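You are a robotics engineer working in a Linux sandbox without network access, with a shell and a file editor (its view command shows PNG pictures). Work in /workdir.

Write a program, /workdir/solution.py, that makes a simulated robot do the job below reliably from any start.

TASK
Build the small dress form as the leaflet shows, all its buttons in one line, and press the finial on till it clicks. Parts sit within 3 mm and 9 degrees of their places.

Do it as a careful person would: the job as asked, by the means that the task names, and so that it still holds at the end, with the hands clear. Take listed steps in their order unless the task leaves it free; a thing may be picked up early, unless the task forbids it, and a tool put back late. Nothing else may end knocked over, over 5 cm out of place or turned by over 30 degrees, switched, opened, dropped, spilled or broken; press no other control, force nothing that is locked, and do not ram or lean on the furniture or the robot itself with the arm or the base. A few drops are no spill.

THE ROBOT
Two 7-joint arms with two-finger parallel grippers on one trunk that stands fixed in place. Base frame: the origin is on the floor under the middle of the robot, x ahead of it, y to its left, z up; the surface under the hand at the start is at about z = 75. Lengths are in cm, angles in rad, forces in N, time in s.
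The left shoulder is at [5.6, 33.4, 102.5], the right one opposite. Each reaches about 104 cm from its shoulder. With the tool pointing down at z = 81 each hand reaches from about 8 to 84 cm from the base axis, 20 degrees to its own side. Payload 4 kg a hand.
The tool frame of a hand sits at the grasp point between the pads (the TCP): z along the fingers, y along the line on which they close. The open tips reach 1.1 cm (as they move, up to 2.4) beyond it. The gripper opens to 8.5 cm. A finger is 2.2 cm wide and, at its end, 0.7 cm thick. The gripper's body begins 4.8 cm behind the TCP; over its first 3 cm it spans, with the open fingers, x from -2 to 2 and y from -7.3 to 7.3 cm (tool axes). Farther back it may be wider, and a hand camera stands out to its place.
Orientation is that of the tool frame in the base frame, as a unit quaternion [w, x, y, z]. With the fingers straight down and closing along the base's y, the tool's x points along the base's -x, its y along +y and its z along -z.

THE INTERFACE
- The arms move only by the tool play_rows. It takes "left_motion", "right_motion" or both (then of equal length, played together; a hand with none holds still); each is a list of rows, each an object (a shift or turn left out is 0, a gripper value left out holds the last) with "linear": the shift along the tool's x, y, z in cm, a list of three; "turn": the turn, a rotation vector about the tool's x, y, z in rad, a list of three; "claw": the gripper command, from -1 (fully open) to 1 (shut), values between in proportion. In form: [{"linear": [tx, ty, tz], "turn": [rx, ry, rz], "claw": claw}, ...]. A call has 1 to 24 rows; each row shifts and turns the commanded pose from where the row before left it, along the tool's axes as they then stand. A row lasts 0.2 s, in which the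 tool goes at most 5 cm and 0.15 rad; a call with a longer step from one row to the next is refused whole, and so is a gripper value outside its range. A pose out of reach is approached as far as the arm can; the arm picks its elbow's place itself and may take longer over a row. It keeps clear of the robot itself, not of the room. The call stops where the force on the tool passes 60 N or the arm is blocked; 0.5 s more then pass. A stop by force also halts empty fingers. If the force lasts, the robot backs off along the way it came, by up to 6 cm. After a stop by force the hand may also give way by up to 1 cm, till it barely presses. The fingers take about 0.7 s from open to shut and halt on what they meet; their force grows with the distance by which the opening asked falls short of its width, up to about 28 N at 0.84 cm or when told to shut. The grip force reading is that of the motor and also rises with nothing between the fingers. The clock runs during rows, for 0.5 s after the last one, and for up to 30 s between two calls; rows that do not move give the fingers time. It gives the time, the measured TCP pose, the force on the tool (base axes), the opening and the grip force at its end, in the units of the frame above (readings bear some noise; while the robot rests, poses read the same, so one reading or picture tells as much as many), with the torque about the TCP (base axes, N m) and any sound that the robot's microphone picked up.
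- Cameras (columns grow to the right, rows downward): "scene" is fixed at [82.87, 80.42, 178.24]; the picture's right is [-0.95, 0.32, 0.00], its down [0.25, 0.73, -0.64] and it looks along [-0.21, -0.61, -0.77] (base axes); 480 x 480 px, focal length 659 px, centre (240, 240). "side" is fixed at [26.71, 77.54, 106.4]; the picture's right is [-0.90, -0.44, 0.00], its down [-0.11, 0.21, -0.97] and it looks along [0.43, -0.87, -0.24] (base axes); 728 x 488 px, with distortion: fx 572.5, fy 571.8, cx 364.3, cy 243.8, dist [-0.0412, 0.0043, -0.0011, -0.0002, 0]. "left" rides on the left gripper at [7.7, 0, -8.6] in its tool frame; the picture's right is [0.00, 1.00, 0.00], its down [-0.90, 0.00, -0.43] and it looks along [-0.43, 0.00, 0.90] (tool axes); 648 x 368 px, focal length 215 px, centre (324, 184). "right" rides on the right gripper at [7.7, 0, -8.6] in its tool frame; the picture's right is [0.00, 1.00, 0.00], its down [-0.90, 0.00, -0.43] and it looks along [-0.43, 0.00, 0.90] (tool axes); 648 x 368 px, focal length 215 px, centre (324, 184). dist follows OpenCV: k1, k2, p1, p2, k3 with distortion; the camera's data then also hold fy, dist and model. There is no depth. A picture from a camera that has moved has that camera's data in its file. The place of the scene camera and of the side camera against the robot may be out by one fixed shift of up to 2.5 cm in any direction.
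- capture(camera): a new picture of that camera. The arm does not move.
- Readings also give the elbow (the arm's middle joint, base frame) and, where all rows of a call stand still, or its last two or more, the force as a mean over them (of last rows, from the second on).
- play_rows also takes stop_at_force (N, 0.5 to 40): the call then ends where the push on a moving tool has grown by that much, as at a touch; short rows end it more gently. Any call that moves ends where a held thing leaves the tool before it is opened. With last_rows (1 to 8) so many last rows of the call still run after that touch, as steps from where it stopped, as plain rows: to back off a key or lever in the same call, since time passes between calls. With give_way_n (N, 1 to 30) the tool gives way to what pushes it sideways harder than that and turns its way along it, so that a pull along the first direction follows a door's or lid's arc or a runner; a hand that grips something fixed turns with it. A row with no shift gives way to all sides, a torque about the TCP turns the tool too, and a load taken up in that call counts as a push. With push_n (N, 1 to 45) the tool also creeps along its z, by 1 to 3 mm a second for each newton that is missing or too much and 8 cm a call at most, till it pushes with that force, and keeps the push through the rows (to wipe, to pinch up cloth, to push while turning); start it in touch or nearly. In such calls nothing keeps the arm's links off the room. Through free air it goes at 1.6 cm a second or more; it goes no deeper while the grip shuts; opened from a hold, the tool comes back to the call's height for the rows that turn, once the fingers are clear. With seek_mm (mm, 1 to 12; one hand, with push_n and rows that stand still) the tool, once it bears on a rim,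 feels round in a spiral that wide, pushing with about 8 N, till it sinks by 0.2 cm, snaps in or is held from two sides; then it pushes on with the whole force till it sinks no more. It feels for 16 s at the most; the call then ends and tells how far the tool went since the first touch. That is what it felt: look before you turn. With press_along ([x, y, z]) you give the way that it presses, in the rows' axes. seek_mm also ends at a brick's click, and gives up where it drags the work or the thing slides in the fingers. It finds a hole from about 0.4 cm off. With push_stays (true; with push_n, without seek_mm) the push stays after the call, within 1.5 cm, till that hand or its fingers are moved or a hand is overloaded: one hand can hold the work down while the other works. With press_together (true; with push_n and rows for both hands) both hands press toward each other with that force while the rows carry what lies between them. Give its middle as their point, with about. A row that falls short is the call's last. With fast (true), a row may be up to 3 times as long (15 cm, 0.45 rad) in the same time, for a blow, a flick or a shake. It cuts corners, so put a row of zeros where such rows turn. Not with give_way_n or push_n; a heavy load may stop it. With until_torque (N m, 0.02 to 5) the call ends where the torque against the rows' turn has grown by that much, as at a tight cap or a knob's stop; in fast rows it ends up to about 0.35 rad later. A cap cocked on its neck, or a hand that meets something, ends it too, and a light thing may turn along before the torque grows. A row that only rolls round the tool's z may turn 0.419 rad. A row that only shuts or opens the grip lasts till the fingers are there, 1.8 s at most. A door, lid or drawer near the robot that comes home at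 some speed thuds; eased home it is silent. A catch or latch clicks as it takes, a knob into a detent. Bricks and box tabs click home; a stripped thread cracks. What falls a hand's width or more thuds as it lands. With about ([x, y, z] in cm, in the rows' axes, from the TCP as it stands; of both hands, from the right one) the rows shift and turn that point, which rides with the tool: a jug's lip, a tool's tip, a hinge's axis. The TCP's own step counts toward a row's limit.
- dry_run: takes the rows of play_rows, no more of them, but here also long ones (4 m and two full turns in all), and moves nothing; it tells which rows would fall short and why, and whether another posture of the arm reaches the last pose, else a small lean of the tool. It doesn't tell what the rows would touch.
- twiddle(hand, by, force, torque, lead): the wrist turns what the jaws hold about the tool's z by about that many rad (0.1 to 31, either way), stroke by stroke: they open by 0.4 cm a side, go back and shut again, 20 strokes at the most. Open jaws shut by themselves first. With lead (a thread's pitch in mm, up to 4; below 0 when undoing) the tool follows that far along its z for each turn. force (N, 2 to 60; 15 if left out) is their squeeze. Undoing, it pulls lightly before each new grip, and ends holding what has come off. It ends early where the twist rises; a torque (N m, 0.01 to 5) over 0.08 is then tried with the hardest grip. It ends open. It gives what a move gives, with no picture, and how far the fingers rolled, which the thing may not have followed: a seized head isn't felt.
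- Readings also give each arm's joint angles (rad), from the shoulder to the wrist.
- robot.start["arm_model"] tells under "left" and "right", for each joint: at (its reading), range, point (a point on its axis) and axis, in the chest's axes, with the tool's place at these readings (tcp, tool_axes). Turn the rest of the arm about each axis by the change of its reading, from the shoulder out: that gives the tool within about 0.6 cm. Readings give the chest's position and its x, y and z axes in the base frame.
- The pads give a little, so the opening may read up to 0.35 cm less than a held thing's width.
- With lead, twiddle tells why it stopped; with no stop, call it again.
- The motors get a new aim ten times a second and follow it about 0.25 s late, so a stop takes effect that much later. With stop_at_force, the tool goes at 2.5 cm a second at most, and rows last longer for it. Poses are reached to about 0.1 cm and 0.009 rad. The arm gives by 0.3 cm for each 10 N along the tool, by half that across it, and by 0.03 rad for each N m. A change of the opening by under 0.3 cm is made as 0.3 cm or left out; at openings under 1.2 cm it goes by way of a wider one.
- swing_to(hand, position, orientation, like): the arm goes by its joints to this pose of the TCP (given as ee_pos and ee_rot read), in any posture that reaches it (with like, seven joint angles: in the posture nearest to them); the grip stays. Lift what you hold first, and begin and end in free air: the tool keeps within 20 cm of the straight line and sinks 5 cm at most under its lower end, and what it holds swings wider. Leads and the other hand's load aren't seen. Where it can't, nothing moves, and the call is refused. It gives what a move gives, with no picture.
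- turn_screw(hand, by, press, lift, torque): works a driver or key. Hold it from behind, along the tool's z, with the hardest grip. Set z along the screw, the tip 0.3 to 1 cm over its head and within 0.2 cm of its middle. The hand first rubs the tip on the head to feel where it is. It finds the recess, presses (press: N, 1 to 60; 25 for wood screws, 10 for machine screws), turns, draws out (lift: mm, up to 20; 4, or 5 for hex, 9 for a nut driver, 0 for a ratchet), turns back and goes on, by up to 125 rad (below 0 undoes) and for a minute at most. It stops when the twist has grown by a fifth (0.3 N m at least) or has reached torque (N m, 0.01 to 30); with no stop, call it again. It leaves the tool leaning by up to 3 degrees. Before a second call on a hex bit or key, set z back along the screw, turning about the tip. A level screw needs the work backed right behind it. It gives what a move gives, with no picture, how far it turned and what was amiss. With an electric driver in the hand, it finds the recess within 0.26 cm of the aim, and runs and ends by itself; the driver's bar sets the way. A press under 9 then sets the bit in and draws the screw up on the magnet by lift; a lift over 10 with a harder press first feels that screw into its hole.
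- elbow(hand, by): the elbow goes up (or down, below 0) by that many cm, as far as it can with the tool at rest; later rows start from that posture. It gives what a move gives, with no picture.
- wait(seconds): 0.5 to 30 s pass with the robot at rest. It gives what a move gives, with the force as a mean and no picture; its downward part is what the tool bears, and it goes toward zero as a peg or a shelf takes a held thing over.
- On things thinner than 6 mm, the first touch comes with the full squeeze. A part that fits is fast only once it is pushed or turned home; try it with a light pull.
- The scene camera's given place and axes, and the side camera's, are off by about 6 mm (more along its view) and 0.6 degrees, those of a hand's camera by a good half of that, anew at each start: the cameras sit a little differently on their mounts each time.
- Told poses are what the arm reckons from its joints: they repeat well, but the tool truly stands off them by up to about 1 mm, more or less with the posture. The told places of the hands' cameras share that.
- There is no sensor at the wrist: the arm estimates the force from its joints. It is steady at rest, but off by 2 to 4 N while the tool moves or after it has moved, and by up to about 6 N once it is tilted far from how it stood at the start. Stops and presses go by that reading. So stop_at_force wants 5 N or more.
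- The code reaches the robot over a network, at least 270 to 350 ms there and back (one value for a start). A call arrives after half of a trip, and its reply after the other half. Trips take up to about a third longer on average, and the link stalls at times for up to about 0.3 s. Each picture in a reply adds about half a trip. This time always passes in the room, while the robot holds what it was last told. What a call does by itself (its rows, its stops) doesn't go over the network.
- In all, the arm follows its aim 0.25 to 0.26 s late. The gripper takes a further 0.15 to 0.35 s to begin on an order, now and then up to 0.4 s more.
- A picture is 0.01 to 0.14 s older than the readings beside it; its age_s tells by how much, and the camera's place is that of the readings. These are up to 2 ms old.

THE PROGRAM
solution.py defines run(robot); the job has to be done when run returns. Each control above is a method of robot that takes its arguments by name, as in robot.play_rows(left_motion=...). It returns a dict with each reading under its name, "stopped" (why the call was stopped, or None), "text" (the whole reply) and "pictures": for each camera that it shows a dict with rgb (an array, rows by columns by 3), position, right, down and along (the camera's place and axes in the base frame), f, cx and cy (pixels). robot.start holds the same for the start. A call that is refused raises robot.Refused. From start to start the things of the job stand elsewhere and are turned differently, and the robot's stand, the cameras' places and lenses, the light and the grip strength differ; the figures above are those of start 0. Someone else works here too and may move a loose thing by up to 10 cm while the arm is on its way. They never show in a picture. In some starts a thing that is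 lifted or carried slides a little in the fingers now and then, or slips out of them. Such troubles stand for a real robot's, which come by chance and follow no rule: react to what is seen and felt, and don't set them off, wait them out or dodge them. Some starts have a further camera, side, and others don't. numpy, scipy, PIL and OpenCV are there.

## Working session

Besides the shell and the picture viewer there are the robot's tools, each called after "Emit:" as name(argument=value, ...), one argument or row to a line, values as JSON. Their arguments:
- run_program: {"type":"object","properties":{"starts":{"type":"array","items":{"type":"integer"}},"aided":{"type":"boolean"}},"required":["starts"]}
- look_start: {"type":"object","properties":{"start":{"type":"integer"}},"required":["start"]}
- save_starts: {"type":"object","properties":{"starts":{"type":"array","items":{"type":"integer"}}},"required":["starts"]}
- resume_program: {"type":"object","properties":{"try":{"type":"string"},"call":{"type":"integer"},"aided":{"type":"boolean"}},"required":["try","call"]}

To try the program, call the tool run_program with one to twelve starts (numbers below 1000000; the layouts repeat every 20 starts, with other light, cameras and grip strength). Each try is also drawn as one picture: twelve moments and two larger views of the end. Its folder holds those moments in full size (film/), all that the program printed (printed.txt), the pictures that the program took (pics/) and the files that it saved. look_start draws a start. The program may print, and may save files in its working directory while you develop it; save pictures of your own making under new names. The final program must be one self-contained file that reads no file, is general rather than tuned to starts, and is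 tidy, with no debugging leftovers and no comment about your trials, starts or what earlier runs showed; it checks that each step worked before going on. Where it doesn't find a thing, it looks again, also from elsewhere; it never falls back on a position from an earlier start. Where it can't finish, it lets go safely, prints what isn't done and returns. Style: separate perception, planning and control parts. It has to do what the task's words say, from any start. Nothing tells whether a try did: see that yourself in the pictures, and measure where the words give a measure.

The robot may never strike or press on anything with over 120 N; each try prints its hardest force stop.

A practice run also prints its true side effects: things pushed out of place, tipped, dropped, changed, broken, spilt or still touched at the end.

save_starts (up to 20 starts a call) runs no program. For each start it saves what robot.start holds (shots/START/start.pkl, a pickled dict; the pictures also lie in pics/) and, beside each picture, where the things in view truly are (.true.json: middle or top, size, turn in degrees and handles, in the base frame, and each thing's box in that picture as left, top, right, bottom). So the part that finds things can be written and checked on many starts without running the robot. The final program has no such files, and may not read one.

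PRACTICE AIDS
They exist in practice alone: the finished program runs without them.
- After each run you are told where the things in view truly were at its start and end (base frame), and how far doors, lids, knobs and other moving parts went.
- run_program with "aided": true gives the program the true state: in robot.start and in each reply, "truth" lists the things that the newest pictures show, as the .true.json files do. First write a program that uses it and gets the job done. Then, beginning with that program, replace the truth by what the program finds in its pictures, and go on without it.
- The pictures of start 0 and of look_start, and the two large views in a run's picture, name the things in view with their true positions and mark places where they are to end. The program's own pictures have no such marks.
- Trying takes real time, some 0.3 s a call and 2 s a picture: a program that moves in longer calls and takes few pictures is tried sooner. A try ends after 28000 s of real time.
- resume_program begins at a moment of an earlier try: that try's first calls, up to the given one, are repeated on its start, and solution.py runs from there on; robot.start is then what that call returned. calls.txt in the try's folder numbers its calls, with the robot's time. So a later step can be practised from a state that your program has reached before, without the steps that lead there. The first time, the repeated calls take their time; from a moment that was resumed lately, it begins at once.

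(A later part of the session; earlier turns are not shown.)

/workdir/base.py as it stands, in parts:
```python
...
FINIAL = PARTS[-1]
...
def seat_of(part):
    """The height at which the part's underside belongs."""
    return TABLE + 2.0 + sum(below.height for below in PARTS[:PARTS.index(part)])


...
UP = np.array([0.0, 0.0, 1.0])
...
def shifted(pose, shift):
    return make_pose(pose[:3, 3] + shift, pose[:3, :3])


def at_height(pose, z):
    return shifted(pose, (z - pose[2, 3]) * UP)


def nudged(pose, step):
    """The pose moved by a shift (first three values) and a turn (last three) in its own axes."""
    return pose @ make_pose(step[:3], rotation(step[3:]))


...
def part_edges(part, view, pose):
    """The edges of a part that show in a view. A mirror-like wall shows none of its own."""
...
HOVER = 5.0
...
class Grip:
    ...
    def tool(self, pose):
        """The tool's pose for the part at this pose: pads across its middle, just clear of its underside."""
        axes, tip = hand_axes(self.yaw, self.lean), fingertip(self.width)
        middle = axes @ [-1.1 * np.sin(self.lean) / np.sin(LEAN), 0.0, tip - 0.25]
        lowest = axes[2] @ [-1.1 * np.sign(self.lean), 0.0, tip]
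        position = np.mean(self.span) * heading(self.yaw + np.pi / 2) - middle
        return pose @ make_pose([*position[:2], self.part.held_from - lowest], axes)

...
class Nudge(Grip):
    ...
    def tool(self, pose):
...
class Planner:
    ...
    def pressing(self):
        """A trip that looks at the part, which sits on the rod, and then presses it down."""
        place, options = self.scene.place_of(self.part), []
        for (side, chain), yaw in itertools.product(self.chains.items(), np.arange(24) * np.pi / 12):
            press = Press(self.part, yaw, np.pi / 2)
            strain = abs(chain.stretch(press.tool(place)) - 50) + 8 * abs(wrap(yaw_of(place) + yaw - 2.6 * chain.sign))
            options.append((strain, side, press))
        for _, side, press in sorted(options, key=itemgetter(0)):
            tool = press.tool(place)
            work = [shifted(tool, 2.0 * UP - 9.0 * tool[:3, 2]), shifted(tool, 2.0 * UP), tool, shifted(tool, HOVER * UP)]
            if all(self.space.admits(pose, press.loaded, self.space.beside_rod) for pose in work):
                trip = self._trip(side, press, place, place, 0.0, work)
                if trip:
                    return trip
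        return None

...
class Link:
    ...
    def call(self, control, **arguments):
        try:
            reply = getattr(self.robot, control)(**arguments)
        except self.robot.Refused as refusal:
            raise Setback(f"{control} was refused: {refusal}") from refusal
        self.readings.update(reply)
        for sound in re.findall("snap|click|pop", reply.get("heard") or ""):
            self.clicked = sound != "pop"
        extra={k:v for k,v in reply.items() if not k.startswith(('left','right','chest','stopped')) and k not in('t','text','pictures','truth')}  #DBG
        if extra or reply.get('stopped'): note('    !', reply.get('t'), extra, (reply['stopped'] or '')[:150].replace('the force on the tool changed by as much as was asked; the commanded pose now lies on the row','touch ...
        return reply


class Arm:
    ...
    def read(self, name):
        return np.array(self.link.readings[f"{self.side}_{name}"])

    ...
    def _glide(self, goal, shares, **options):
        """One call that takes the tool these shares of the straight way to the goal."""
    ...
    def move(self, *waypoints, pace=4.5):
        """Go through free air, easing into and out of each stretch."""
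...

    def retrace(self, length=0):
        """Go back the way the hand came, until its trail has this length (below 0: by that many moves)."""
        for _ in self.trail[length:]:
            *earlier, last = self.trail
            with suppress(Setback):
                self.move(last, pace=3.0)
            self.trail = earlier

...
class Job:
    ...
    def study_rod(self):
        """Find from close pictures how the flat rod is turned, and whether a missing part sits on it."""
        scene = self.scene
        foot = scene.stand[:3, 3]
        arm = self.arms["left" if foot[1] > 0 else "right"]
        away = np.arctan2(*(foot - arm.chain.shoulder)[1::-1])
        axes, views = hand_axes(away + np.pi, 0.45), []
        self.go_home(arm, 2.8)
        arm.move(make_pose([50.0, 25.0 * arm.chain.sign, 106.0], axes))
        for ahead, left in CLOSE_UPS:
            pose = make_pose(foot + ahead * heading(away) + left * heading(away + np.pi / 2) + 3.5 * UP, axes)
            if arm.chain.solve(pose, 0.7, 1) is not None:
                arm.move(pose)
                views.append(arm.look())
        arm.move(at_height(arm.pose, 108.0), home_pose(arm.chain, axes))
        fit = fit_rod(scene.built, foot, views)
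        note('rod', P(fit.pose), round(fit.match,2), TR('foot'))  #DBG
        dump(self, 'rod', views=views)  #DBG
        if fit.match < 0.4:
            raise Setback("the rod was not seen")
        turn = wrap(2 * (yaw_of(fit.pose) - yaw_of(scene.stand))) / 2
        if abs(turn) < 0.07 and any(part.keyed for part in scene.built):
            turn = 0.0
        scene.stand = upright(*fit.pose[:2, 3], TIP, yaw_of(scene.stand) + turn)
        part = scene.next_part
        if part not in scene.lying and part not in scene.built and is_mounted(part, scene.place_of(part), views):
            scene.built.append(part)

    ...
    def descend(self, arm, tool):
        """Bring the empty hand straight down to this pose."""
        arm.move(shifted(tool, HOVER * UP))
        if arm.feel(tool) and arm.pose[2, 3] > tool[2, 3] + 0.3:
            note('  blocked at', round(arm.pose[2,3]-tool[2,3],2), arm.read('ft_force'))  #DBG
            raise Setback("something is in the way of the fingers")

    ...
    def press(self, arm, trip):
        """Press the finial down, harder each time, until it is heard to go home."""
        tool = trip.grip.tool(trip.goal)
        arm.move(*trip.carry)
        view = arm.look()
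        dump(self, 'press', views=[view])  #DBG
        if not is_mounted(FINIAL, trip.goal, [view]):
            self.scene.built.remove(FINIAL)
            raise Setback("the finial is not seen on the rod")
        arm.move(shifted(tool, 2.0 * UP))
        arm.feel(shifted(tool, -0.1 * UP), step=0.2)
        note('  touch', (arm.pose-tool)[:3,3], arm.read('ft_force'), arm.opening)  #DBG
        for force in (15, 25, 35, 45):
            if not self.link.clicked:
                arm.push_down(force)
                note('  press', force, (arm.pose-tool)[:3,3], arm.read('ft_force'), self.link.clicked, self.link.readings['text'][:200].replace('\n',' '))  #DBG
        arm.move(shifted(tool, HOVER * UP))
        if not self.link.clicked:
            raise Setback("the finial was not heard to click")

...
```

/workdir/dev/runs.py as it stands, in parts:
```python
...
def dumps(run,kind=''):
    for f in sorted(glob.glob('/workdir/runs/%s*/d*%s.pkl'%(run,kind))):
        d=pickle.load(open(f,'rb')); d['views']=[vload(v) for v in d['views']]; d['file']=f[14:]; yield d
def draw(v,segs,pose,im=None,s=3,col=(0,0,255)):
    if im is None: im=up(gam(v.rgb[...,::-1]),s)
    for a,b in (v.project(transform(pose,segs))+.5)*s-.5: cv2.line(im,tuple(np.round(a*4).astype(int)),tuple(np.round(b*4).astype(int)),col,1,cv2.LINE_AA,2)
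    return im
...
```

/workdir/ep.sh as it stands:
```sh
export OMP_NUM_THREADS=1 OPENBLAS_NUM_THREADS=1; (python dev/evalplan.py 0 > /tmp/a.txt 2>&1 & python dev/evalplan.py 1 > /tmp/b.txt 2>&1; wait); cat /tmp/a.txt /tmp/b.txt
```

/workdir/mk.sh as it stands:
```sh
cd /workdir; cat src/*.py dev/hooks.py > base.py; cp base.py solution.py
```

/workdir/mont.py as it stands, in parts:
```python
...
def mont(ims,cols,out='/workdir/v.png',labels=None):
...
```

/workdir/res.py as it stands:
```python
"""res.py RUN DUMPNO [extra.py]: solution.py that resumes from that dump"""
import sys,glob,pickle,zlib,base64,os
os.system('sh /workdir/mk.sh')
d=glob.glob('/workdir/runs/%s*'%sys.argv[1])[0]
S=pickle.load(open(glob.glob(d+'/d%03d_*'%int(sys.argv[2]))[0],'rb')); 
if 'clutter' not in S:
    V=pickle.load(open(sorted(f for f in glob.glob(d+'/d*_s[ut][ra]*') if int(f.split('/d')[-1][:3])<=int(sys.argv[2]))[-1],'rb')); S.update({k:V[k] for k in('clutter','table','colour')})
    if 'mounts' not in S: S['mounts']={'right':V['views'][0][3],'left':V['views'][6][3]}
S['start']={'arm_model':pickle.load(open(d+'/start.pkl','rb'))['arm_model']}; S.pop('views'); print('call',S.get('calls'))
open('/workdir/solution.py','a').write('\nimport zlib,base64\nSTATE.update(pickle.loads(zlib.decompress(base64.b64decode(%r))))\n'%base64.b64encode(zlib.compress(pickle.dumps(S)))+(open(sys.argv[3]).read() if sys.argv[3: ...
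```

Emit:
resume_program(
  try="013_start4",
  call=666,
  aided=true,
)

```text
start 4: the program ran to its end; ended at 2663 s after 560 calls; force stops 0; side effects: none; picture: runs/015_start4/film.png
truly, at the start (base frame, cm): dress form foot middle [71.7, -7.2, 87.2], turned 40.0 degrees; turned column middle [48.4, -1.4, 76.6], turned -47.0 degrees; hip disc middle [62.5, -21.5, 75.4], turned 107.0 degrees; blue slice middle [60.0, 26.8, 75.8], turned -85.0 degrees; yellow slice middle [57.4, -46.9, 75.8], turned -27.0 degrees; green slice middle [49.6, 10.4, 75.8], turned -74.0 degrees; pink slice middle [76.3, 26.3, 75.8], turned -57.0 degrees; purple slice middle [49.6, -11.2, 75.8], turned 111.0 degrees; orange slice middle [68.9, 10.7, 75.8], turned -34.0 degrees; teal slice middle [51.3, -36.2, 75.8], turned 143.0 degrees; red slice middle [50.0, 27.4, 75.8], turned 27.0 degrees; cream shoulder slice middle [57.9, 7.0, 76.0], turned -80.0 degrees; neck piece middle [77.7, 8.9, 75.7], turned 9.0 degrees; neck ring middle [71.9, -36.9, 75.4], turned -109.0 degrees; top finial middle [57.9, -14.9, 76.3], turned 102.0 degrees
truly, at the end (base frame, cm): dress form foot middle [71.8, -7.2, 87.2], turned 40.0 degrees; turned column middle [71.8, -7.2, 78.6], turned -47.0 degrees; hip disc middle [71.7, -7.2, 80.6], turned 107.0 degrees; blue slice middle [71.8, -7.2, 81.9], turned 40.0 degrees; yellow slice middle [71.8, -7.2, 83.5], turned 40.0 degrees; green slice middle [71.7, -7.3, 85.1], turned 40.0 degrees; pink slice middle [71.8, -7.2, 86.7], turned 40.0 degrees; purple slice middle [72.0, -7.4, 88.2], turned 41.0 degrees; orange slice middle [72.2, -7.7, 89.8], turned 41.0 degrees; teal slice middle [72.1, -7.6, 91.4],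 turned 41.0 degrees; red slice middle [71.9, -7.4, 93.0], turned 40.0 degrees; cream shoulder slice middle [71.8, -7.2, 94.9], turned 40.0 degrees; neck piece middle [71.8, -7.3, 96.6], turned 10.0 degrees; neck ring middle [71.8, -7.3, 97.8], turned -166.0 degrees; top finial middle [71.8, -7.2, 99.8], turned 102.0 degrees
Setback: the finial is not seen on the rod.
Setback: the finial is not seen on the rod.
Setback: the finial is not seen on the rod.
Setback: the finial is not seen on the rod.
Setback: the right arm fell short: out of reach.
```

```bash
cd /workdir && cut -c1-330 runs/015_start4/log.txt | grep -v "rod fits"; cat > t.py <<'E'
from dev.runs import *
ims=[]
for d in list(dumps('015','press'))[:4]:
    v=d['views'][0]; pl=at_height(d['stand'],seat_of(FINIAL))
    ims.append(draw(v,part_edges(FINIAL,v,pl),pl,s=1.5))
mont(ims,2)
E
python t.py
```

```text
1427.1 call 666 d 1 finial Grip left lean 1.03 yaw 2.09 to [71.78 -7.38 98.30 y40.4 t0.0]
    ! None {'taken': ''} 
  spot finial moved [0.11 0.  ] score 0.69 0.98 [57.93 -15.04 75.00 y40.4 t0.0] T[57.9, -14.9, 76.3] y102.0 h2.7
  grip 2.44 2.37 28.3 [-4.2  1.9  1. ]
    ! None {'taken': ''} 
    ! None {'taken': ''} 
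  held <-0.07 -0.07 0.00 | 0.1 -0.0 -0.0> (0.76, 0.8) 71 [67.17 -5.81 100.50 y40.8 t0.2] T[67.1, -5.7, 101.9] y102.0 h2.7
  stand [71.84 -7.41 99.50 y40.4 t0.0] 0.79 77 T[71.8, -7.2, 87.2] y40.0 h24.5
    at 0.14 98.44 [-4.6  1.1  5.8] 2.37
    ! None {'taken': ''} 
  mounted <0.03 -0.01 0.01 | 0.0 0.0 -0.0> 0.9 0.85 T[71.8, -7.3, 99.9] y102.0 h2.7 T[71.8, -7.2, 87.2] y40.0 h24.5
1479.5 call 694 d 5 finial Press left lean 1.5707963267948966 yaw 2.36 to [71.84 -7.41 98.30 y40.4 t0.0]
    ! None {'taken': ''} 
  mounted <0.00 0.00 0.00 | 0.0 0.0 0.0> 0.0 0.0 T[71.8, -7.3, 99.9] y102.0 h2.7 T[71.8, -7.2, 87.2] y40.0 h24.5
SETBACK 1520.6 the finial is not seen on the rod
    ! None {'taken': ''} 
    ! None {'taken': ''} 
    ! None {'taken': ''} 
    ! None {'taken': ''} 
    ! None {'taken': ''} 
    ! None {'taken': ''} 
    ! None {'taken': ''} 
    ! None {'taken': ''} 
    ! None {'taken': ''} 
    ! None {'taken': ''} 
    ! None {'taken': ''} 
    ! None {'taken': ''} 
    ! None {'taken': ''} 
    ! None {'taken': ''} 
    ! None {'taken': ''} 
    ! None {'taken': ''} 
    ! None {'taken': ''} 
    ! None {'taken': ''} 
    ! None {'taken': ''} 
    ! None {'taken': ''} 
    ! None {'taken': ''} 
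    ! None {'taken': ''} 
    ! None {'taken': ''} 
    ! None {'taken': ''} 
survey 1725.8 missing ['finial']
    ! None {'taken': ''} 
    ! None {'taken': ''} 
    ! None {'taken': ''} 
    ! None {'taken': ''} 
    ! None {'taken': ''} 
rod [71.78 -7.19 99.50 y168.0 t0.1] 0.65 T[71.8, -7.2, 87.2] y40.0 h24.5
  mounted <-0.04 0.01 0.34 | 0.0 -0.0 -0.0> 0.82 0.75 T[71.8, -7.3, 99.9] y102.0 h2.7 T[71.8, -7.2, 87.2] y40.0 h24.5
1765.8 call 823 d 9 finial Press left lean 1.5707963267948966 yaw 2.36 to [71.78 -7.19 98.30 y-12.0 t0.0]
    ! None {'taken': ''} 
  mounted <0.00 -0.00 0.00 | 0.0 0.0 0.0> 0.0 0.0 T[71.8, -7.3, 99.9] y102.0 h2.7 T[71.8, -7.2, 87.2] y40.0 h24.5
SETBACK 1799.5 the finial is not seen on the rod
    ! None {'taken': ''} 
    ! None {'taken': ''} 
    ! None {'taken': ''} 
    ! None {'taken': ''} 
    ! None {'taken': ''} 
    ! None {'taken': ''} 
    ! None {'taken': ''} 
    ! None {'taken': ''} 
    ! None {'taken': ''} 
    ! None {'taken': ''} 
    ! None {'taken': ''} 
    ! None {'taken': ''} 
    ! None {'taken': ''} 
    ! None {'taken': ''} 
    ! None {'taken': ''} 
    ! None {'taken': ''} 
    ! None {'taken': ''} 
    ! None {'taken': ''} 
    ! None {'taken': ''} 
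    ! None {'taken': ''} 
    ! None {'taken': ''} 
    ! None {'taken': ''} 
    ! None {'taken': ''} 
    ! None {'taken': ''} 
survey 2006.8 missing ['finial']
    ! None {'taken': ''} 
    ! None {'taken': ''} 
    ! None {'taken': ''} 
    ! None {'taken': ''} 
    ! None {'taken': ''} 
rod [71.78 -7.17 99.50 y168.6 t0.0] 0.65 T[71.8, -7.2, 87.2] y40.0 h24.5
  mounted <-0.03 -0.02 0.32 | -0.0 0.0 0.0> 0.79 0.72 T[71.8, -7.3, 99.9] y102.0 h2.7 T[71.8, -7.2, 87.2] y40.0 h24.5
2047.4 call 951 d 13 finial Press left lean 1.5707963267948966 yaw 2.36 to [71.78 -7.17 98.30 y-12.0 t0.0]
    ! None {'taken': ''} 
  mounted <0.00 -0.00 0.00 | 0.0 0.0 0.0> 0.0 0.0 T[71.8, -7.3, 99.9] y102.0 h2.7 T[71.8, -7.2, 87.2] y40.0 h24.5
SETBACK 2079.9 the finial is not seen on the rod
    ! None {'taken': ''} 
    ! None {'taken': ''} 
    ! None {'taken': ''} 
    ! None {'taken': ''} 
    ! None {'taken': ''} 
    ! None {'taken': ''} 
    ! None {'taken': ''} 
    ! None {'taken': ''} 
    ! None {'taken': ''} 
    ! None {'taken': ''} 
    ! None {'taken': ''} 
    ! None {'taken': ''} 
    ! None {'taken': ''} 
    ! None {'taken': ''} 
    ! None {'taken': ''} 
    ! None {'taken': ''} 
    ! None {'taken': ''} 
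    ! None {'taken': ''} 
    ! None {'taken': ''} 
    ! None {'taken': ''} 
    ! None {'taken': ''} 
    ! None {'taken': ''} 
    ! None {'taken': ''} 
    ! None {'taken': ''} 
survey 2288.8 missing ['finial']
    ! None {'taken': ''} 
    ! None {'taken': ''} 
    ! None {'taken': ''} 
    ! None {'taken': ''} 
    ! None {'taken': ''} 
rod [71.77 -7.18 99.50 y62.4 t0.0] 0.62 T[71.8, -7.2, 87.2] y40.0 h24.5
  mounted <-0.02 0.03 0.33 | -0.0 -0.0 -0.0> 0.79 0.73 T[71.8, -7.3, 99.9] y102.0 h2.7 T[71.8, -7.2, 87.2] y40.0 h24.5
2329.3 call 1079 d 17 finial Press left lean 1.5707963267948966 yaw 1.05 to [71.77 -7.18 98.30 y62.4 t0.0]
    ! None {'taken': ''} 
  mounted <0.00 0.00 0.00 | 0.0 0.0 -0.0> 0.0 0.0 T[71.8, -7.3, 99.9] y102.0 h2.7 T[71.8, -7.2, 87.2] y40.0 h24.5
SETBACK 2362.4 the finial is not seen on the rod
    ! None {'taken': ''} 
    ! None {'taken': ''} 
    ! None {'taken': ''} 
    ! None {'taken': ''} 
    ! None {'taken': ''} 
    ! None {'taken': ''} 
    ! None {'taken': ''} 
    ! None {'taken': ''} 
    ! None {'taken': ''} 
    ! None {'taken': ''} 
    ! None {'taken': ''} 
    ! None {'taken': ''} 
    ! None {'taken': ''} 
    ! None {'taken': ''} 
    ! None {'taken': ''} 
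    ! None {'taken': ''} 
    ! None {'taken': ''} 
    ! None {'taken': ''} 
    ! None {'taken': ''} 
    ! None {'taken': ''} 
    ! None {'taken': ''} 
    ! None {'taken': ''} 
    ! None {'taken': ''} 
    ! None {'taken': ''} 
survey 2570.2 missing ['finial']
    ! None {'taken': ''} 
    ! None {'taken': ''} 
    ! None {'taken': ''} 
    ! None {'taken': ''} 
    ! None {'taken': ''} 
rod [71.78 -7.17 99.51 y134.3 t0.0] 0.66 T[71.8, -7.2, 87.2] y40.0 h24.5
  mounted <0.01 0.03 0.33 | -0.1 0.1 0.0> 0.83 0.76 T[71.8, -7.3, 99.9] y102.0 h2.7 T[71.8, -7.2, 87.2] y40.0 h24.5
2610.9 call 1207 d 21 finial Press right lean 1.5707963267948966 yaw 1.83 to [71.78 -7.17 98.30 y134.3 t0.0]
    ! None {'taken': ''} 
  mounted <0.08 -0.12 0.06 | 0.0 0.0 0.0> 1.0 0.64 T[71.8, -7.3, 99.9] y102.0 h2.7 T[71.8, -7.2, 87.2] y40.0 h24.5
  touch [ 0.   -0.04  0.21] [0.8 3.5 7.8] 0.0
  press 15 [-0.01  0.01  0.18] [ 1.2  3.5 15. ] False t: 2641.4 left_ee_pos: [51.53, 45.91, 114.13] left_ee_rot: [0.002, 0.975, -0.001, 0.223] left_ft_force: [-3.2, 0.6, 1.0] left_mean force: [-3.25, 0.63, 1.03] left_ft_torque: [-0.18, -0.35, 0.07] left_
    ! 2645.3 {'heard': 'snap'} 
  press 25 [-0.02 -0.07  0.06] [ 1.2  2.7 25.1] True t: 2645.3 left_ee_pos: [51.5, 45.91, 114.15] left_ee_rot: [0.002, 0.975, -0.001, 0.223] left_ft_force: [-3.2, 0.6, 0.9] left_mean force: [-3.24, 0.62, 1.02] left_ft_torque: [-0.18, -0.33, 0.07] left_f
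    short right 1.78 0.03 [-0.5   1.   -0.81  1.66  1.45 -0.73 -0.43]
SETBACK 2663.2 the right arm fell short: out of reach
```

View /workdir/v.png

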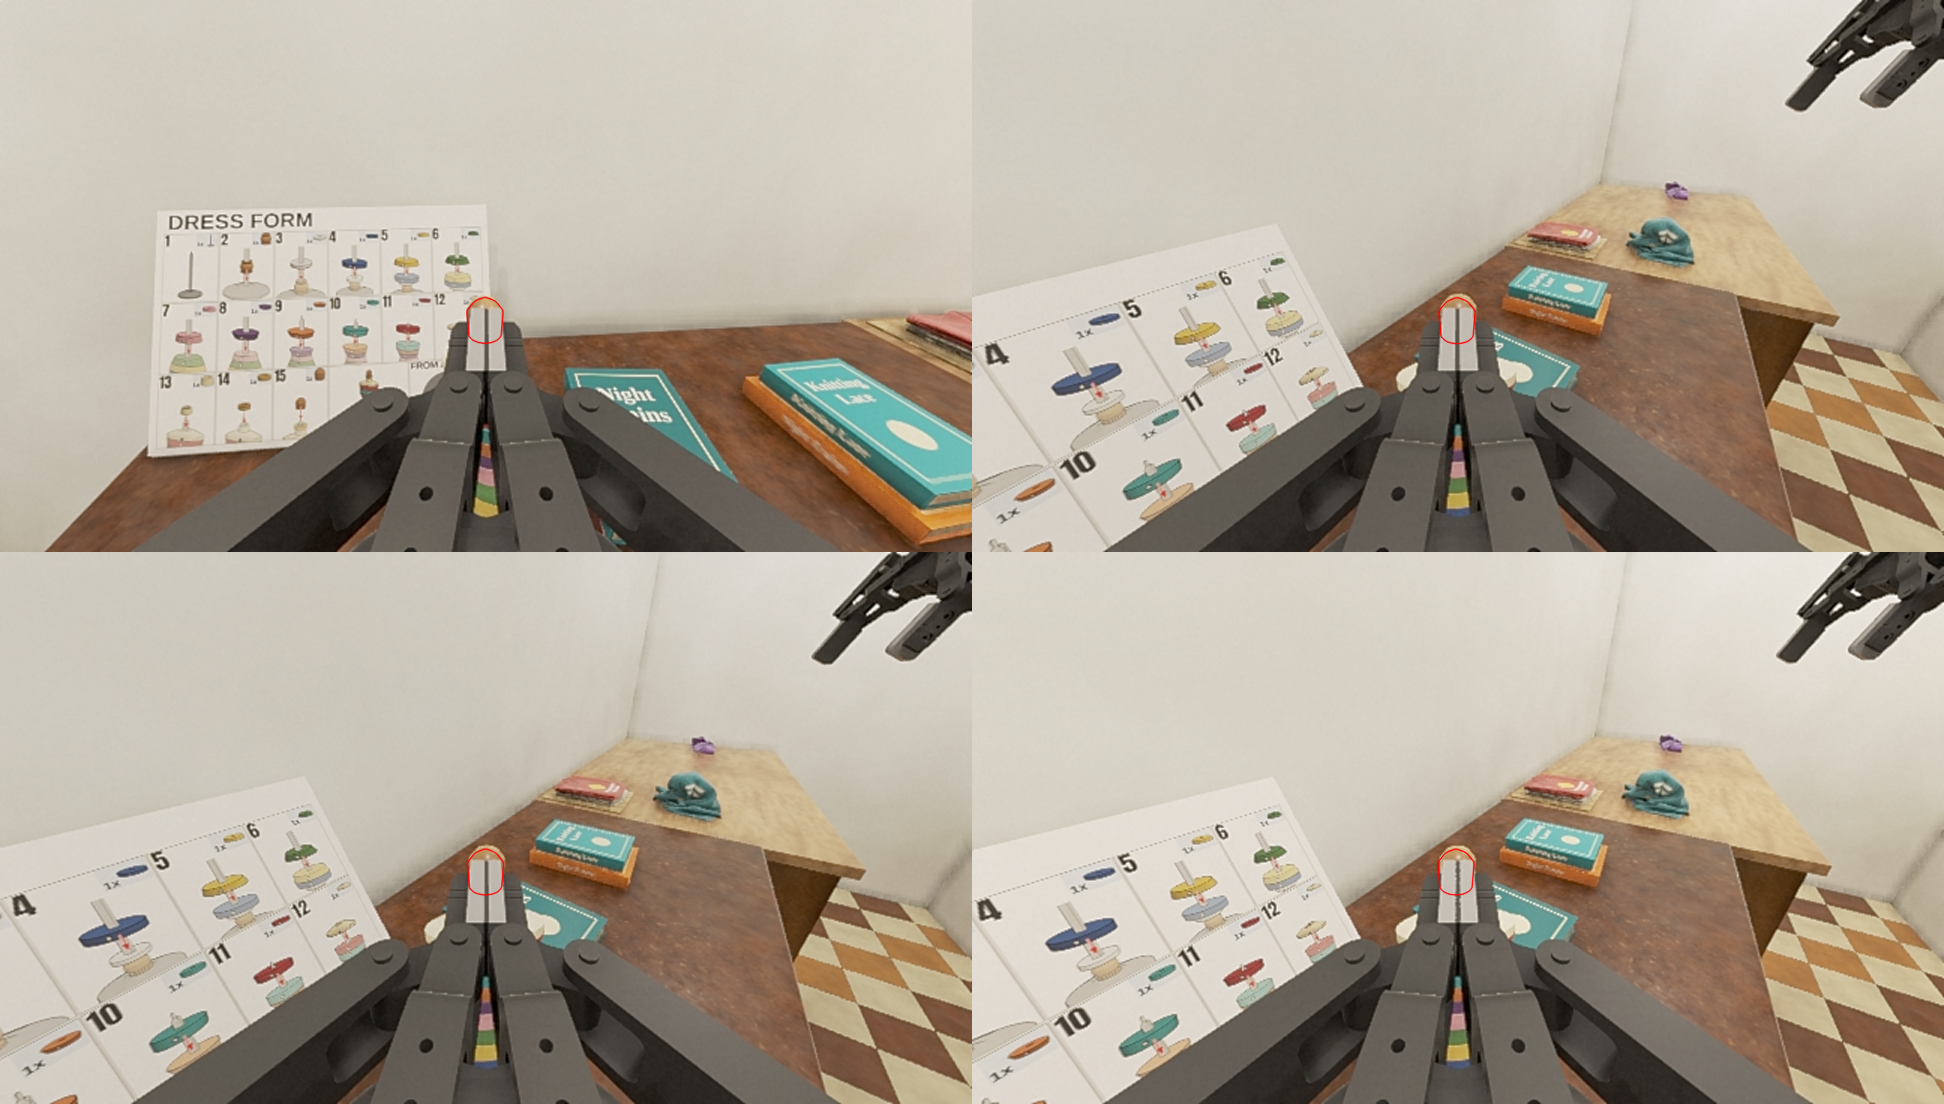

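```bash
cd /workdir && cat > dev/sub.py <<'E'
def sub(p,a,b):
    p='/workdir/src/'+p+'.py'
    s=open(p).read(); assert s.count(a)==1,(p,a,s.count(a)); open(p,'w').write(s.replace(a,b))
def between(p,a,b,new):
    p='/workdir/src/'+p+'.py'
    s=open(p).read(); i=s.index(a); j=s.index(b,i); open(p,'w').write(s[:i]+new+s[j:])
E
python - <<'E'
from dev.sub import *
sub('50_arm',"not in('t','text','pictures','truth')","not in('t','text','pictures','truth','taken')")
sub('50_arm','''    def retrace(self''','''    def ease_off(self):
        """Rise far enough to take up what the arm has given under a push."""
        self._glide(shifted(self.pose, 6.0 * UP), [*np.linspace(0.1, 1.0, 10), 1.0])

    def retrace(self''')
sub('42_plan','''            work = [shifted(tool, 2.0 * UP - 9.0 * tool[:3, 2]), shifted(tool, 2.0 * UP), tool, shifted(tool, HOVER * UP)]
''','''            look = nudged(tool, [1.0, -5.0 * self.chains[side].sign, -9.0, 0.0, 0.0, 0.0])
            work = [look, shifted(tool, 2.0 * UP), tool, shifted(tool, HOVER * UP)]
''')
sub('60_job','''        arm.move(shifted(tool, HOVER * UP))
        if not self.link.clicked:''','''        arm.ease_off()
        arm.move(shifted(tool, HOVER * UP))
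        if not self.link.clicked:''')
sub('60_job',''', self.link.readings['text'][:200].replace('\\n',' '))  #DBG''',''')  #DBG''')
sub('60_job',"if abs(turn) < 0.07 and","if abs(turn) < 0.12 and")
E
sh mk.sh; sh ep.sh | awk '{print $1,$NF}' | tr '\n' ' '; python res.py 013_start4 85
```

```text
40 Pr252-1 42 Pl92-1 44 Pl175-1 46 Pl166-1 48 Pr179-1 13 Pl107-1 35 Pl90-1 39 Pr247-1 41 Pl109-1 43 Pr256-1 45 Pr185-1 47 Pr277-1 49 Pr250-1 31 Pr190-1 37 Pr194-1 call 666
```

Emit:
resume_program(
  try="013_start4",
  call=666,
  aided=true,
)

```text
start 4: the program ran to its end; ended at 1532 s after 44 calls; force stops 0; side effects: none; picture: runs/016_start4/film.png
truly, at the start (base frame, cm): dress form foot middle [71.7, -7.2, 87.2], turned 40.0 degrees; turned column middle [48.4, -1.4, 76.6], turned -47.0 degrees; hip disc middle [62.5, -21.5, 75.4], turned 107.0 degrees; blue slice middle [60.0, 26.8, 75.8], turned -85.0 degrees; yellow slice middle [57.4, -46.9, 75.8], turned -27.0 degrees; green slice middle [49.6, 10.4, 75.8], turned -74.0 degrees; pink slice middle [76.3, 26.3, 75.8], turned -57.0 degrees; purple slice middle [49.6, -11.2, 75.8], turned 111.0 degrees; orange slice middle [68.9, 10.7, 75.8], turned -34.0 degrees; teal slice middle [51.3, -36.2, 75.8], turned 143.0 degrees; red slice middle [50.0, 27.4, 75.8], turned 27.0 degrees; cream shoulder slice middle [57.9, 7.0, 76.0], turned -80.0 degrees; neck piece middle [77.7, 8.9, 75.7], turned 9.0 degrees; neck ring middle [71.9, -36.9, 75.4], turned -109.0 degrees; top finial middle [57.9, -14.9, 76.3], turned 102.0 degrees
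truly, at the end (base frame, cm): dress form foot middle [71.8, -7.2, 87.2], turned 40.0 degrees; turned column middle [71.8, -7.2, 78.6], turned -47.0 degrees; hip disc middle [71.7, -7.2, 80.6], turned 107.0 degrees; blue slice middle [71.8, -7.2, 81.9], turned 40.0 degrees; yellow slice middle [71.8, -7.2, 83.5], turned 40.0 degrees; green slice middle [71.8, -7.3, 85.1], turned 40.0 degrees; pink slice middle [71.8, -7.2, 86.7], turned 41.0 degrees; purple slice middle [72.0, -7.4, 88.2], turned 41.0 degrees; orange slice middle [72.2, -7.7, 89.8], turned 41.0 degrees; teal slice middle [72.2, -7.6, 91.4], turned 41.0 degrees; red slice middle [71.9, -7.4, 93.0], turned 40.0 degrees; cream shoulder slice middle [71.8, -7.2, 94.9], turned 40.0 degrees; neck piece middle [71.8, -7.3, 96.6], turned 10.0 degrees; neck ring middle [71.8, -7.3, 97.8], turned -166.0 degrees; top finial middle [71.8, -7.2, 99.8], turned 102.0 degrees
```

```bash
cd /workdir && cut -c1-200 runs/016_start4/log.txt | tail -12; sh mk.sh
```

```text
  spot finial moved [0.11 0.  ] score 0.69 0.98 [57.93 -15.04 75.00 y40.4 t0.0] T[57.9, -14.9, 76.3] y102.0 h2.7
  grip 2.44 2.37 28.3 [-4.2  1.9  1. ]
  held <-0.07 -0.07 0.00 | 0.1 -0.0 -0.0> (0.76, 0.8) 71 [67.17 -5.81 100.50 y40.8 t0.2] T[67.1, -5.7, 101.9] y102.0 h2.7
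  stand [71.84 -7.41 99.50 y40.4 t0.0] 0.79 77 T[71.8, -7.2, 87.2] y40.0 h24.5
    at 0.16 98.46 [-3.7  1.5  6.6] 2.37
  mounted <0.01 -0.01 0.01 | 0.0 0.0 -0.0> 0.98 0.92 T[71.8, -7.3, 99.9] y102.0 h2.7 T[71.8, -7.2, 87.2] y40.0 h24.5
1479.4 call 694 d 5 finial Press left lean 1.5707963267948966 yaw 2.36 to [71.84 -7.41 98.30 y40.4 t0.0]
  mounted <0.07 -0.12 0.04 | 0.0 0.0 -0.0> 0.93 0.76 T[71.8, -7.3, 99.9] y102.0 h2.7 T[71.8, -7.2, 87.2] y40.0 h24.5
  touch [0.02 0.01 0.18] [-5.6  3.2  5.2] 0.0
  press 15 [ 0.09 -0.03  0.12] [-6.3  4.5 16. ] False
    ! 1519.8 {'heard': 'snap'} 
  press 25 [0.04 0.03 0.02] [-9.8  5.7 25.2] True
```

Emit:
run_program(
  starts=[3,5,7,8,9,10],
  aided=true,
)

```text
start 3: the program ran to its end; ended at 2233 s after 1022 calls; force stops 0; side effects: none; picture: runs/017_start3/film.png
truly, at the start (base frame, cm): dress form foot middle [63.8, -1.5, 87.2], turned 166.0 degrees; turned column middle [59.9, -14.9, 76.6], turned -93.0 degrees; hip disc middle [46.1, -2.3, 75.4], turned 50.0 degrees; blue slice middle [71.6, 32.0, 75.8], turned 9.0 degrees; yellow slice middle [49.6, -28.7, 75.8], turned -3.0 degrees; green slice middle [49.3, 12.7, 75.8], turned 99.0 degrees; pink slice middle [71.5, 23.9, 75.8], turned 2.0 degrees; purple slice middle [50.6, -19.5, 75.8], turned 86.0 degrees; orange slice middle [67.7, 12.7, 75.8], turned 75.0 degrees; teal slice middle [61.2, -24.6, 75.8], turned -102.0 degrees; red slice middle [59.4, 27.8, 75.8], turned -151.0 degrees; cream shoulder slice middle [58.0, 17.2, 76.0], turned -91.0 degrees; neck piece middle [79.6, -8.3, 75.7], turned -71.0 degrees; neck ring middle [46.7, -45.2, 75.4], turned 9.0 degrees; top finial middle [54.9, -42.3, 76.3], turned -72.0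 degrees; book middle [77.3, -20.7, 78.9], turned -96.0 degrees
truly, at the end (base frame, cm): dress form foot middle [63.9, -1.5, 87.2], turned 166.0 degrees; turned column middle [63.9, -1.5, 78.6], turned -93.0 degrees; hip disc middle [63.9, -1.4, 80.6], turned 50.0 degrees; blue slice middle [63.9, -1.4, 81.9], turned -14.0 degrees; yellow slice middle [63.9, -1.5, 83.5], turned -15.0 degrees; green slice middle [63.9, -1.5, 85.1], turned -14.0 degrees; pink slice middle [63.9, -1.5, 86.7], turned -15.0 degrees; purple slice middle [63.9, -1.7, 88.2], turned -14.0 degrees; orange slice middle [63.7, -2.0, 89.8], turned -14.0 degrees; teal slice middle [63.8, -2.0, 91.4], turned -14.0 degrees; red slice middle [63.9, -1.6, 93.0], turned -14.0 degrees; cream shoulder slice middle [63.9, -1.4, 94.9], turned -14.0 degrees; neck piece middle [63.9, -1.5, 96.6], turned -128.0 degrees; neck ring middle [64.0, -1.5, 97.8], turned 10.0 degrees; top finial middle [63.9, -1.5, 99.8], turned -72.0 degrees
Setback: the neck piece is not where it should be.
Setback: the finial is not seen on the rod.

start 5: the program ran to its end; ended at 1797 s after 790 calls; force stops 0; side effects: none; picture: runs/017_start5/film.png
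truly, at the start (base frame, cm): dress form foot middle [65.9, 8.6, 87.2], turned -100.0 degrees; turned column middle [62.1, -6.4, 76.6], turned -28.0 degrees; hip disc middle [59.8, -15.5, 75.4], turned 136.0 degrees; blue slice middle [52.3, 31.1, 75.8], turned 51.0 degrees; yellow slice middle [55.2, -42.7, 75.8], turned 96.0 degrees; green slice middle [51.0, 13.8, 75.8], turned -123.0 degrees; pink slice middle [65.8, 38.9, 75.8], turned 28.0 degrees; purple slice middle [51.9, -6.0, 75.8], turned -27.0 degrees; orange slice middle [64.5, 28.7, 75.8], turned -127.0 degrees; teal slice middle [55.3, -25.0, 75.8], turned 168.0 degrees; red slice middle [76.1, 38.1, 75.8], turned 117.0 degrees; cream shoulder slice middle [77.3, 17.9, 76.0], turned -100.0 degrees; neck piece middle [76.9, -1.1, 75.7], turned 25.0 degrees; neck ring middle [73.1, -30.7, 75.4], turned -128.0 degrees; top finial middle [51.1, -33.2, 76.3], turned -162.0 degrees; book middle [77.3, -15.7, 78.9], turned -96.0 degrees
truly, at the end (base frame, cm): dress form foot middle [65.9, 8.6, 87.2], turned -100.0 degrees; turned column middle [65.9, 8.6, 78.6], turned -29.0 degrees; hip disc middle [66.0, 8.6, 80.6], turned 165.0 degrees; blue slice middle [66.0, 8.6, 81.9], turned 80.0 degrees; yellow slice middle [66.0, 8.7, 83.5], turned 80.0 degrees; green slice middle [66.0, 8.7, 85.1], turned 80.0 degrees; pink slice middle [65.9, 8.6, 86.7], turned 80.0 degrees; purple slice middle [66.2, 8.6, 88.2], turned 80.0 degrees; orange slice middle [66.5, 8.6, 89.8], turned 81.0 degrees; teal slice middle [66.5, 8.6, 91.4], turned 80.0 degrees; red slice middle [66.1, 8.6, 93.0], turned 80.0 degrees; cream shoulder slice middle [66.0, 8.7, 94.9], turned 80.0 degrees; neck piece middle [66.0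, 8.6, 96.6], turned 25.0 degrees; neck ring middle [66.0, 8.6, 97.8], turned 175.0 degrees; top finial middle [65.9, 8.6, 99.8], turned -133.0 degrees
Setback: the pink slice is not where it should be.

start 7: the program ran to its end; ended at 2385 s after 1037 calls; force stops 0; side effects: none; picture: runs/017_start7/film.png
truly, at the start (base frame, cm): dress form foot middle [51.8, -0.5, 87.2], turned 172.0 degrees; turned column middle [73.1, -32.7, 76.6], turned 5.0 degrees; hip disc middle [62.5, -15.9, 75.4], turned 108.0 degrees; blue slice middle [58.4, 24.7, 75.8], turned -3.0 degrees; yellow slice middle [53.0, -45.6, 75.8], turned -161.0 degrees; green slice middle [49.2, 12.1, 75.8], turned 24.0 degrees; pink slice middle [68.2, 32.9, 75.8], turned 72.0 degrees; purple slice middle [63.9, -2.5, 75.8], turned -106.0 degrees; orange slice middle [74.3, 8.1, 75.8], turned 137.0 degrees; teal slice middle [59.7, -27.3, 75.8], turned -174.0 degrees; red slice middle [53.3, 34.0, 75.8], turned -92.0 degrees; cream shoulder slice middle [63.1, 14.5, 76.0], turned 14.0 degrees; neck piece middle [73.3, -1.4, 75.7], turned 131.0 degrees; neck ring middle [51.9, -20.4, 75.4], turned 160.0 degrees; top finial middle [49.6, -33.0, 76.3], turned -153.0 degrees
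truly, at the end (base frame, cm): dress form foot middle [51.8, -0.4, 87.2], turned 172.0 degrees; turned column middle [51.8, -0.5, 78.6], turned 10.0 degrees; hip disc middle [51.8, -0.4, 80.6], turned 108.0 degrees; blue slice middle [51.8, -0.5, 81.9], turned -8.0 degrees; yellow slice middle [51.8, -0.4, 83.5], turned -8.0 degrees; green slice middle [51.8, -0.5, 85.1], turned -8.0 degrees; pink slice middle [51.8, -0.5, 86.7], turned -8.0 degrees; purple slice middle [51.8, -0.7, 88.2], turned -7.0 degrees; orange slice middle [51.8, -1.0, 89.8], turned -7.0 degrees; teal slice middle [51.8, -1.0, 91.4], turned -8.0 degrees; red slice middle [51.8, -0.6, 93.0], turned -7.0 degrees; cream shoulder slice middle [51.8, -0.4, 94.9], turned -8.0 degrees; neck piece middle [51.8, -0.5, 96.6], turned 131.0 degrees; neck ring middle [51.9, -0.4, 97.8], turned 166.0 degrees; top finial middle [51.8, -0.4, 99.8], turned -152.0 degrees
Setback: the yellow slice has shifted in the fingers.
Setback: swing_to was refused: it found no way there; nothing moved.
Setback: the finial is not seen on the rod.

start 8: the program ran to its end; ended at 1795 s after 817 calls; force stops 0; side effects: none; picture: runs/017_start8/film.png
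truly, at the start (base frame, cm): dress form foot middle [68.6, 7.0, 87.2], turned -91.0 degrees; turned column middle [62.6, -32.9, 76.6], turned -23.0 degrees; hip disc middle [55.7, 12.6, 75.4], turned -135.0 degrees; blue slice middle [65.2, 31.9, 75.8], turned 78.0 degrees; yellow slice middle [57.9, -17.9, 75.8], turned 130.0 degrees; green slice middle [53.1, 26.3, 75.8], turned -31.0 degrees; pink slice middle [77.1, 36.6, 75.8], turned -115.0 degrees; purple slice middle [58.0, -5.3, 75.8], turned -51.0 degrees; orange slice middle [77.3, 22.1, 75.8], turned 100.0 degrees; teal slice middle [58.8, -44.3, 75.8], turned 122.0 degrees; red slice middle [55.1, 38.5, 75.8], turned -21.0 degrees; cream shoulder slice middle [65.6, 16.9, 76.0], turned 179.0 degrees; neck piece middle [81.5, -1.0, 75.7], turned -21.0 degrees; neck ring middle [61.1, -26.5, 75.4], turned -4.0 degrees; top finial middle [72.9, -26.5, 76.3], turned 164.0 degrees
truly, at the end (base frame, cm): dress form foot middle [68.7, 7.0, 87.2], turned -90.0 degrees; turned column middle [68.7, 7.1, 78.6], turned -21.0 degrees; hip disc middle [68.8, 7.0, 80.6], turned -133.0 degrees; blue slice middle [68.7, 7.0, 81.9], turned 91.0 degrees; yellow slice middle [68.7, 7.0, 83.5], turned 91.0 degrees; green slice middle [68.7, 7.0, 85.1], turned 91.0 degrees; pink slice middle [68.7, 7.0, 86.7], turned 91.0 degrees; purple slice middle [69.0, 7.1, 88.2], turned 92.0 degrees; orange slice middle [69.3, 7.0, 89.8], turned 91.0 degrees; teal slice middle [69.3, 7.0, 91.4], turned 90.0 degrees; red slice middle [68.9, 7.1, 93.0], turned 90.0 degrees; cream shoulder slice middle [68.7, 7.0, 94.9], turned 90.0 degrees; neck piece middle [68.8, 7.0, 96.6], turned -21.0 degrees; neck ring middle [68.8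, 7.0, 97.8], turned -3.0 degrees; top finial middle [68.7, 7.0, 99.8], turned -167.0 degrees
Setback: the teal slice has shifted in the fingers.

start 9: the program ran to its end; ended at 2612 s after 1237 calls; force stops 0; side effects: none; picture: runs/017_start9/film.png
truly, at the start (base frame, cm): dress form foot middle [64.7, 0.8, 87.2], turned -94.0 degrees; turned column middle [73.9, 11.6, 76.6], turned 60.0 degrees; hip disc middle [52.9, -6.4, 75.4], turned 2.0 degrees; blue slice middle [64.1, 33.1, 75.8], turned -116.0 degrees; yellow slice middle [57.1, -41.7, 75.8], turned 23.0 degrees; green slice middle [48.6, 3.9, 75.8], turned -129.0 degrees; pink slice middle [66.5, 21.1, 75.8], turned 106.0 degrees; purple slice middle [54.7, -14.9, 75.8], turned -117.0 degrees; orange slice middle [48.1, 16.3, 75.8], turned 45.0 degrees; teal slice middle [50.1, -27.4, 75.8], turned -168.0 degrees; red slice middle [48.3, 29.7, 75.8], turned -164.0 degrees; cream shoulder slice middle [63.7, 11.2, 76.0], turned 174.0 degrees; neck piece middle [58.0, 18.4, 75.7], turned -17.0 degrees; neck ring middle [70.2, -38.1, 75.4], turned 27.0 degrees; top finial middle [62.1, -31.7, 76.3], turned 79.0 degrees; book middle [77.3, -20.7, 78.9], turned -96.0 degrees
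truly, at the end (base frame, cm): dress form foot middle [64.7, 0.9, 87.2], turned -94.0 degrees; turned column middle [64.8, 0.9, 78.6], turned 60.0 degrees; hip disc middle [64.8, 0.9, 80.6], turned 4.0 degrees; blue slice middle [64.7, 0.9, 81.9], turned 85.0 degrees; yellow slice middle [64.7, 0.9, 83.5], turned 85.0 degrees; green slice middle [64.7, 0.8, 85.1], turned 85.0 degrees; pink slice middle [64.8, 0.9, 86.7], turned 85.0 degrees; purple slice middle [65.0, 0.9, 88.2], turned 85.0 degrees; orange slice middle [65.3, 0.8, 89.8], turned 85.0 degrees; teal slice middle [65.3, 0.9, 91.4], turned 85.0 degrees; red slice middle [65.0, 0.9, 93.0], turned 85.0 degrees; cream shoulder slice middle [56.6, 22.5, 76.0], turned 52.0 degrees; neck piece middle [58.0, 18.4, 75.7], turned -17.0 degrees; neck ring middle [70.2, -38.1, 75.4], turned 27.0 degrees; top finial middle [62.1, -31.7, 76.3], turned 79.0 degrees; book middle [77.4, -50.1, 78.9], turned -88.0 degrees
Setback: the left arm fell short: stopped in row 11 (left hand): the held thing left the tool; the commanded pose is now the measured one.
Setback: the right arm fell short: stopped in row 6 (right hand): the held thing left the tool; the commanded pose is now the measured one.
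Setback: no way was found to the shoulder slice.
Setback: no way was found to the shoulder slice.
Setback: no way was found to the shoulder slice.
Setback: no way was found to the shoulder slice.
Setback: no way was found to the shoulder slice.
Not done: shoulder slice

start 10: the program ran to its end; ended at 2223 s after 1006 calls; force stops 0; side effects: none; picture: runs/017_start10/film.png
truly, at the start (base frame, cm): dress form foot middle [66.8, 12.0, 87.2], turned 156.0 degrees; turned column middle [80.6, 1.1, 76.6], turned -80.0 degrees; hip disc middle [49.5, 18.4, 75.4], turned 121.0 degrees; blue slice middle [58.7, 39.9, 75.8], turned -84.0 degrees; yellow slice middle [48.8, -8.8, 75.8], turned -74.0 degrees; green slice middle [49.8, 26.8, 75.8], turned 5.0 degrees; pink slice middle [67.8, 37.8, 75.8], turned -111.0 degrees; purple slice middle [59.2, -17.0, 75.8], turned -94.0 degrees; orange slice middle [66.4, 25.7, 75.8], turned -87.0 degrees; teal slice middle [49.8, 4.7, 75.8], turned -83.0 degrees; red slice middle [49.9, 39.9, 75.8], turned -88.0 degrees; cream shoulder slice middle [59.1, 26.0, 76.0], turned -95.0 degrees; neck piece middle [75.3, 24.3, 75.7], turned -10.0 degrees; neck ring middle [51.7, -25.0, 75.4], turned -47.0 degrees; top finial middle [67.6, -24.1, 76.3], turned 54.0 degrees; book middle [77.3, -10.7, 78.9], turned -96.0 degrees
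truly, at the end (base frame, cm): dress form foot middle [66.9, 12.0, 87.2], turned 157.0 degrees; turned column middle [66.9, 12.1, 78.6], turned -76.0 degrees; hip disc middle [66.9, 12.1, 80.6], turned 121.0 degrees; blue slice middle [66.9, 12.1, 81.9], turned -23.0 degrees; yellow slice middle [66.9, 12.1, 83.5], turned -24.0 degrees; green slice middle [66.9, 12.0, 85.1], turned -23.0 degrees; pink slice middle [66.9, 12.0, 86.7], turned -23.0 degrees; purple slice middle [66.7, 11.8, 88.2], turned -25.0 degrees; orange slice middle [66.6, 11.5, 89.8], turned -22.0 degrees; teal slice middle [66.6, 11.5, 91.4], turned -24.0 degrees; red slice middle [66.8, 11.9, 93.0], turned -23.0 degrees; cream shoulder slice middle [66.9, 12.0, 94.9], turned -24.0 degrees; neck piece middle [66.9, 12.0, 96.6], turned -11.0 degrees; neck ring middle [67.0, 12.0, 97.8], turned -46.0 degrees; top finial middle [66.9, 12.0, 99.8], turned 55.0 degrees
Setback: the teal slice is not where it should be.
Setback: the left arm fell short: stopped in row 14 (left hand): the held thing left the tool; the commanded pose is now the measured one.
```

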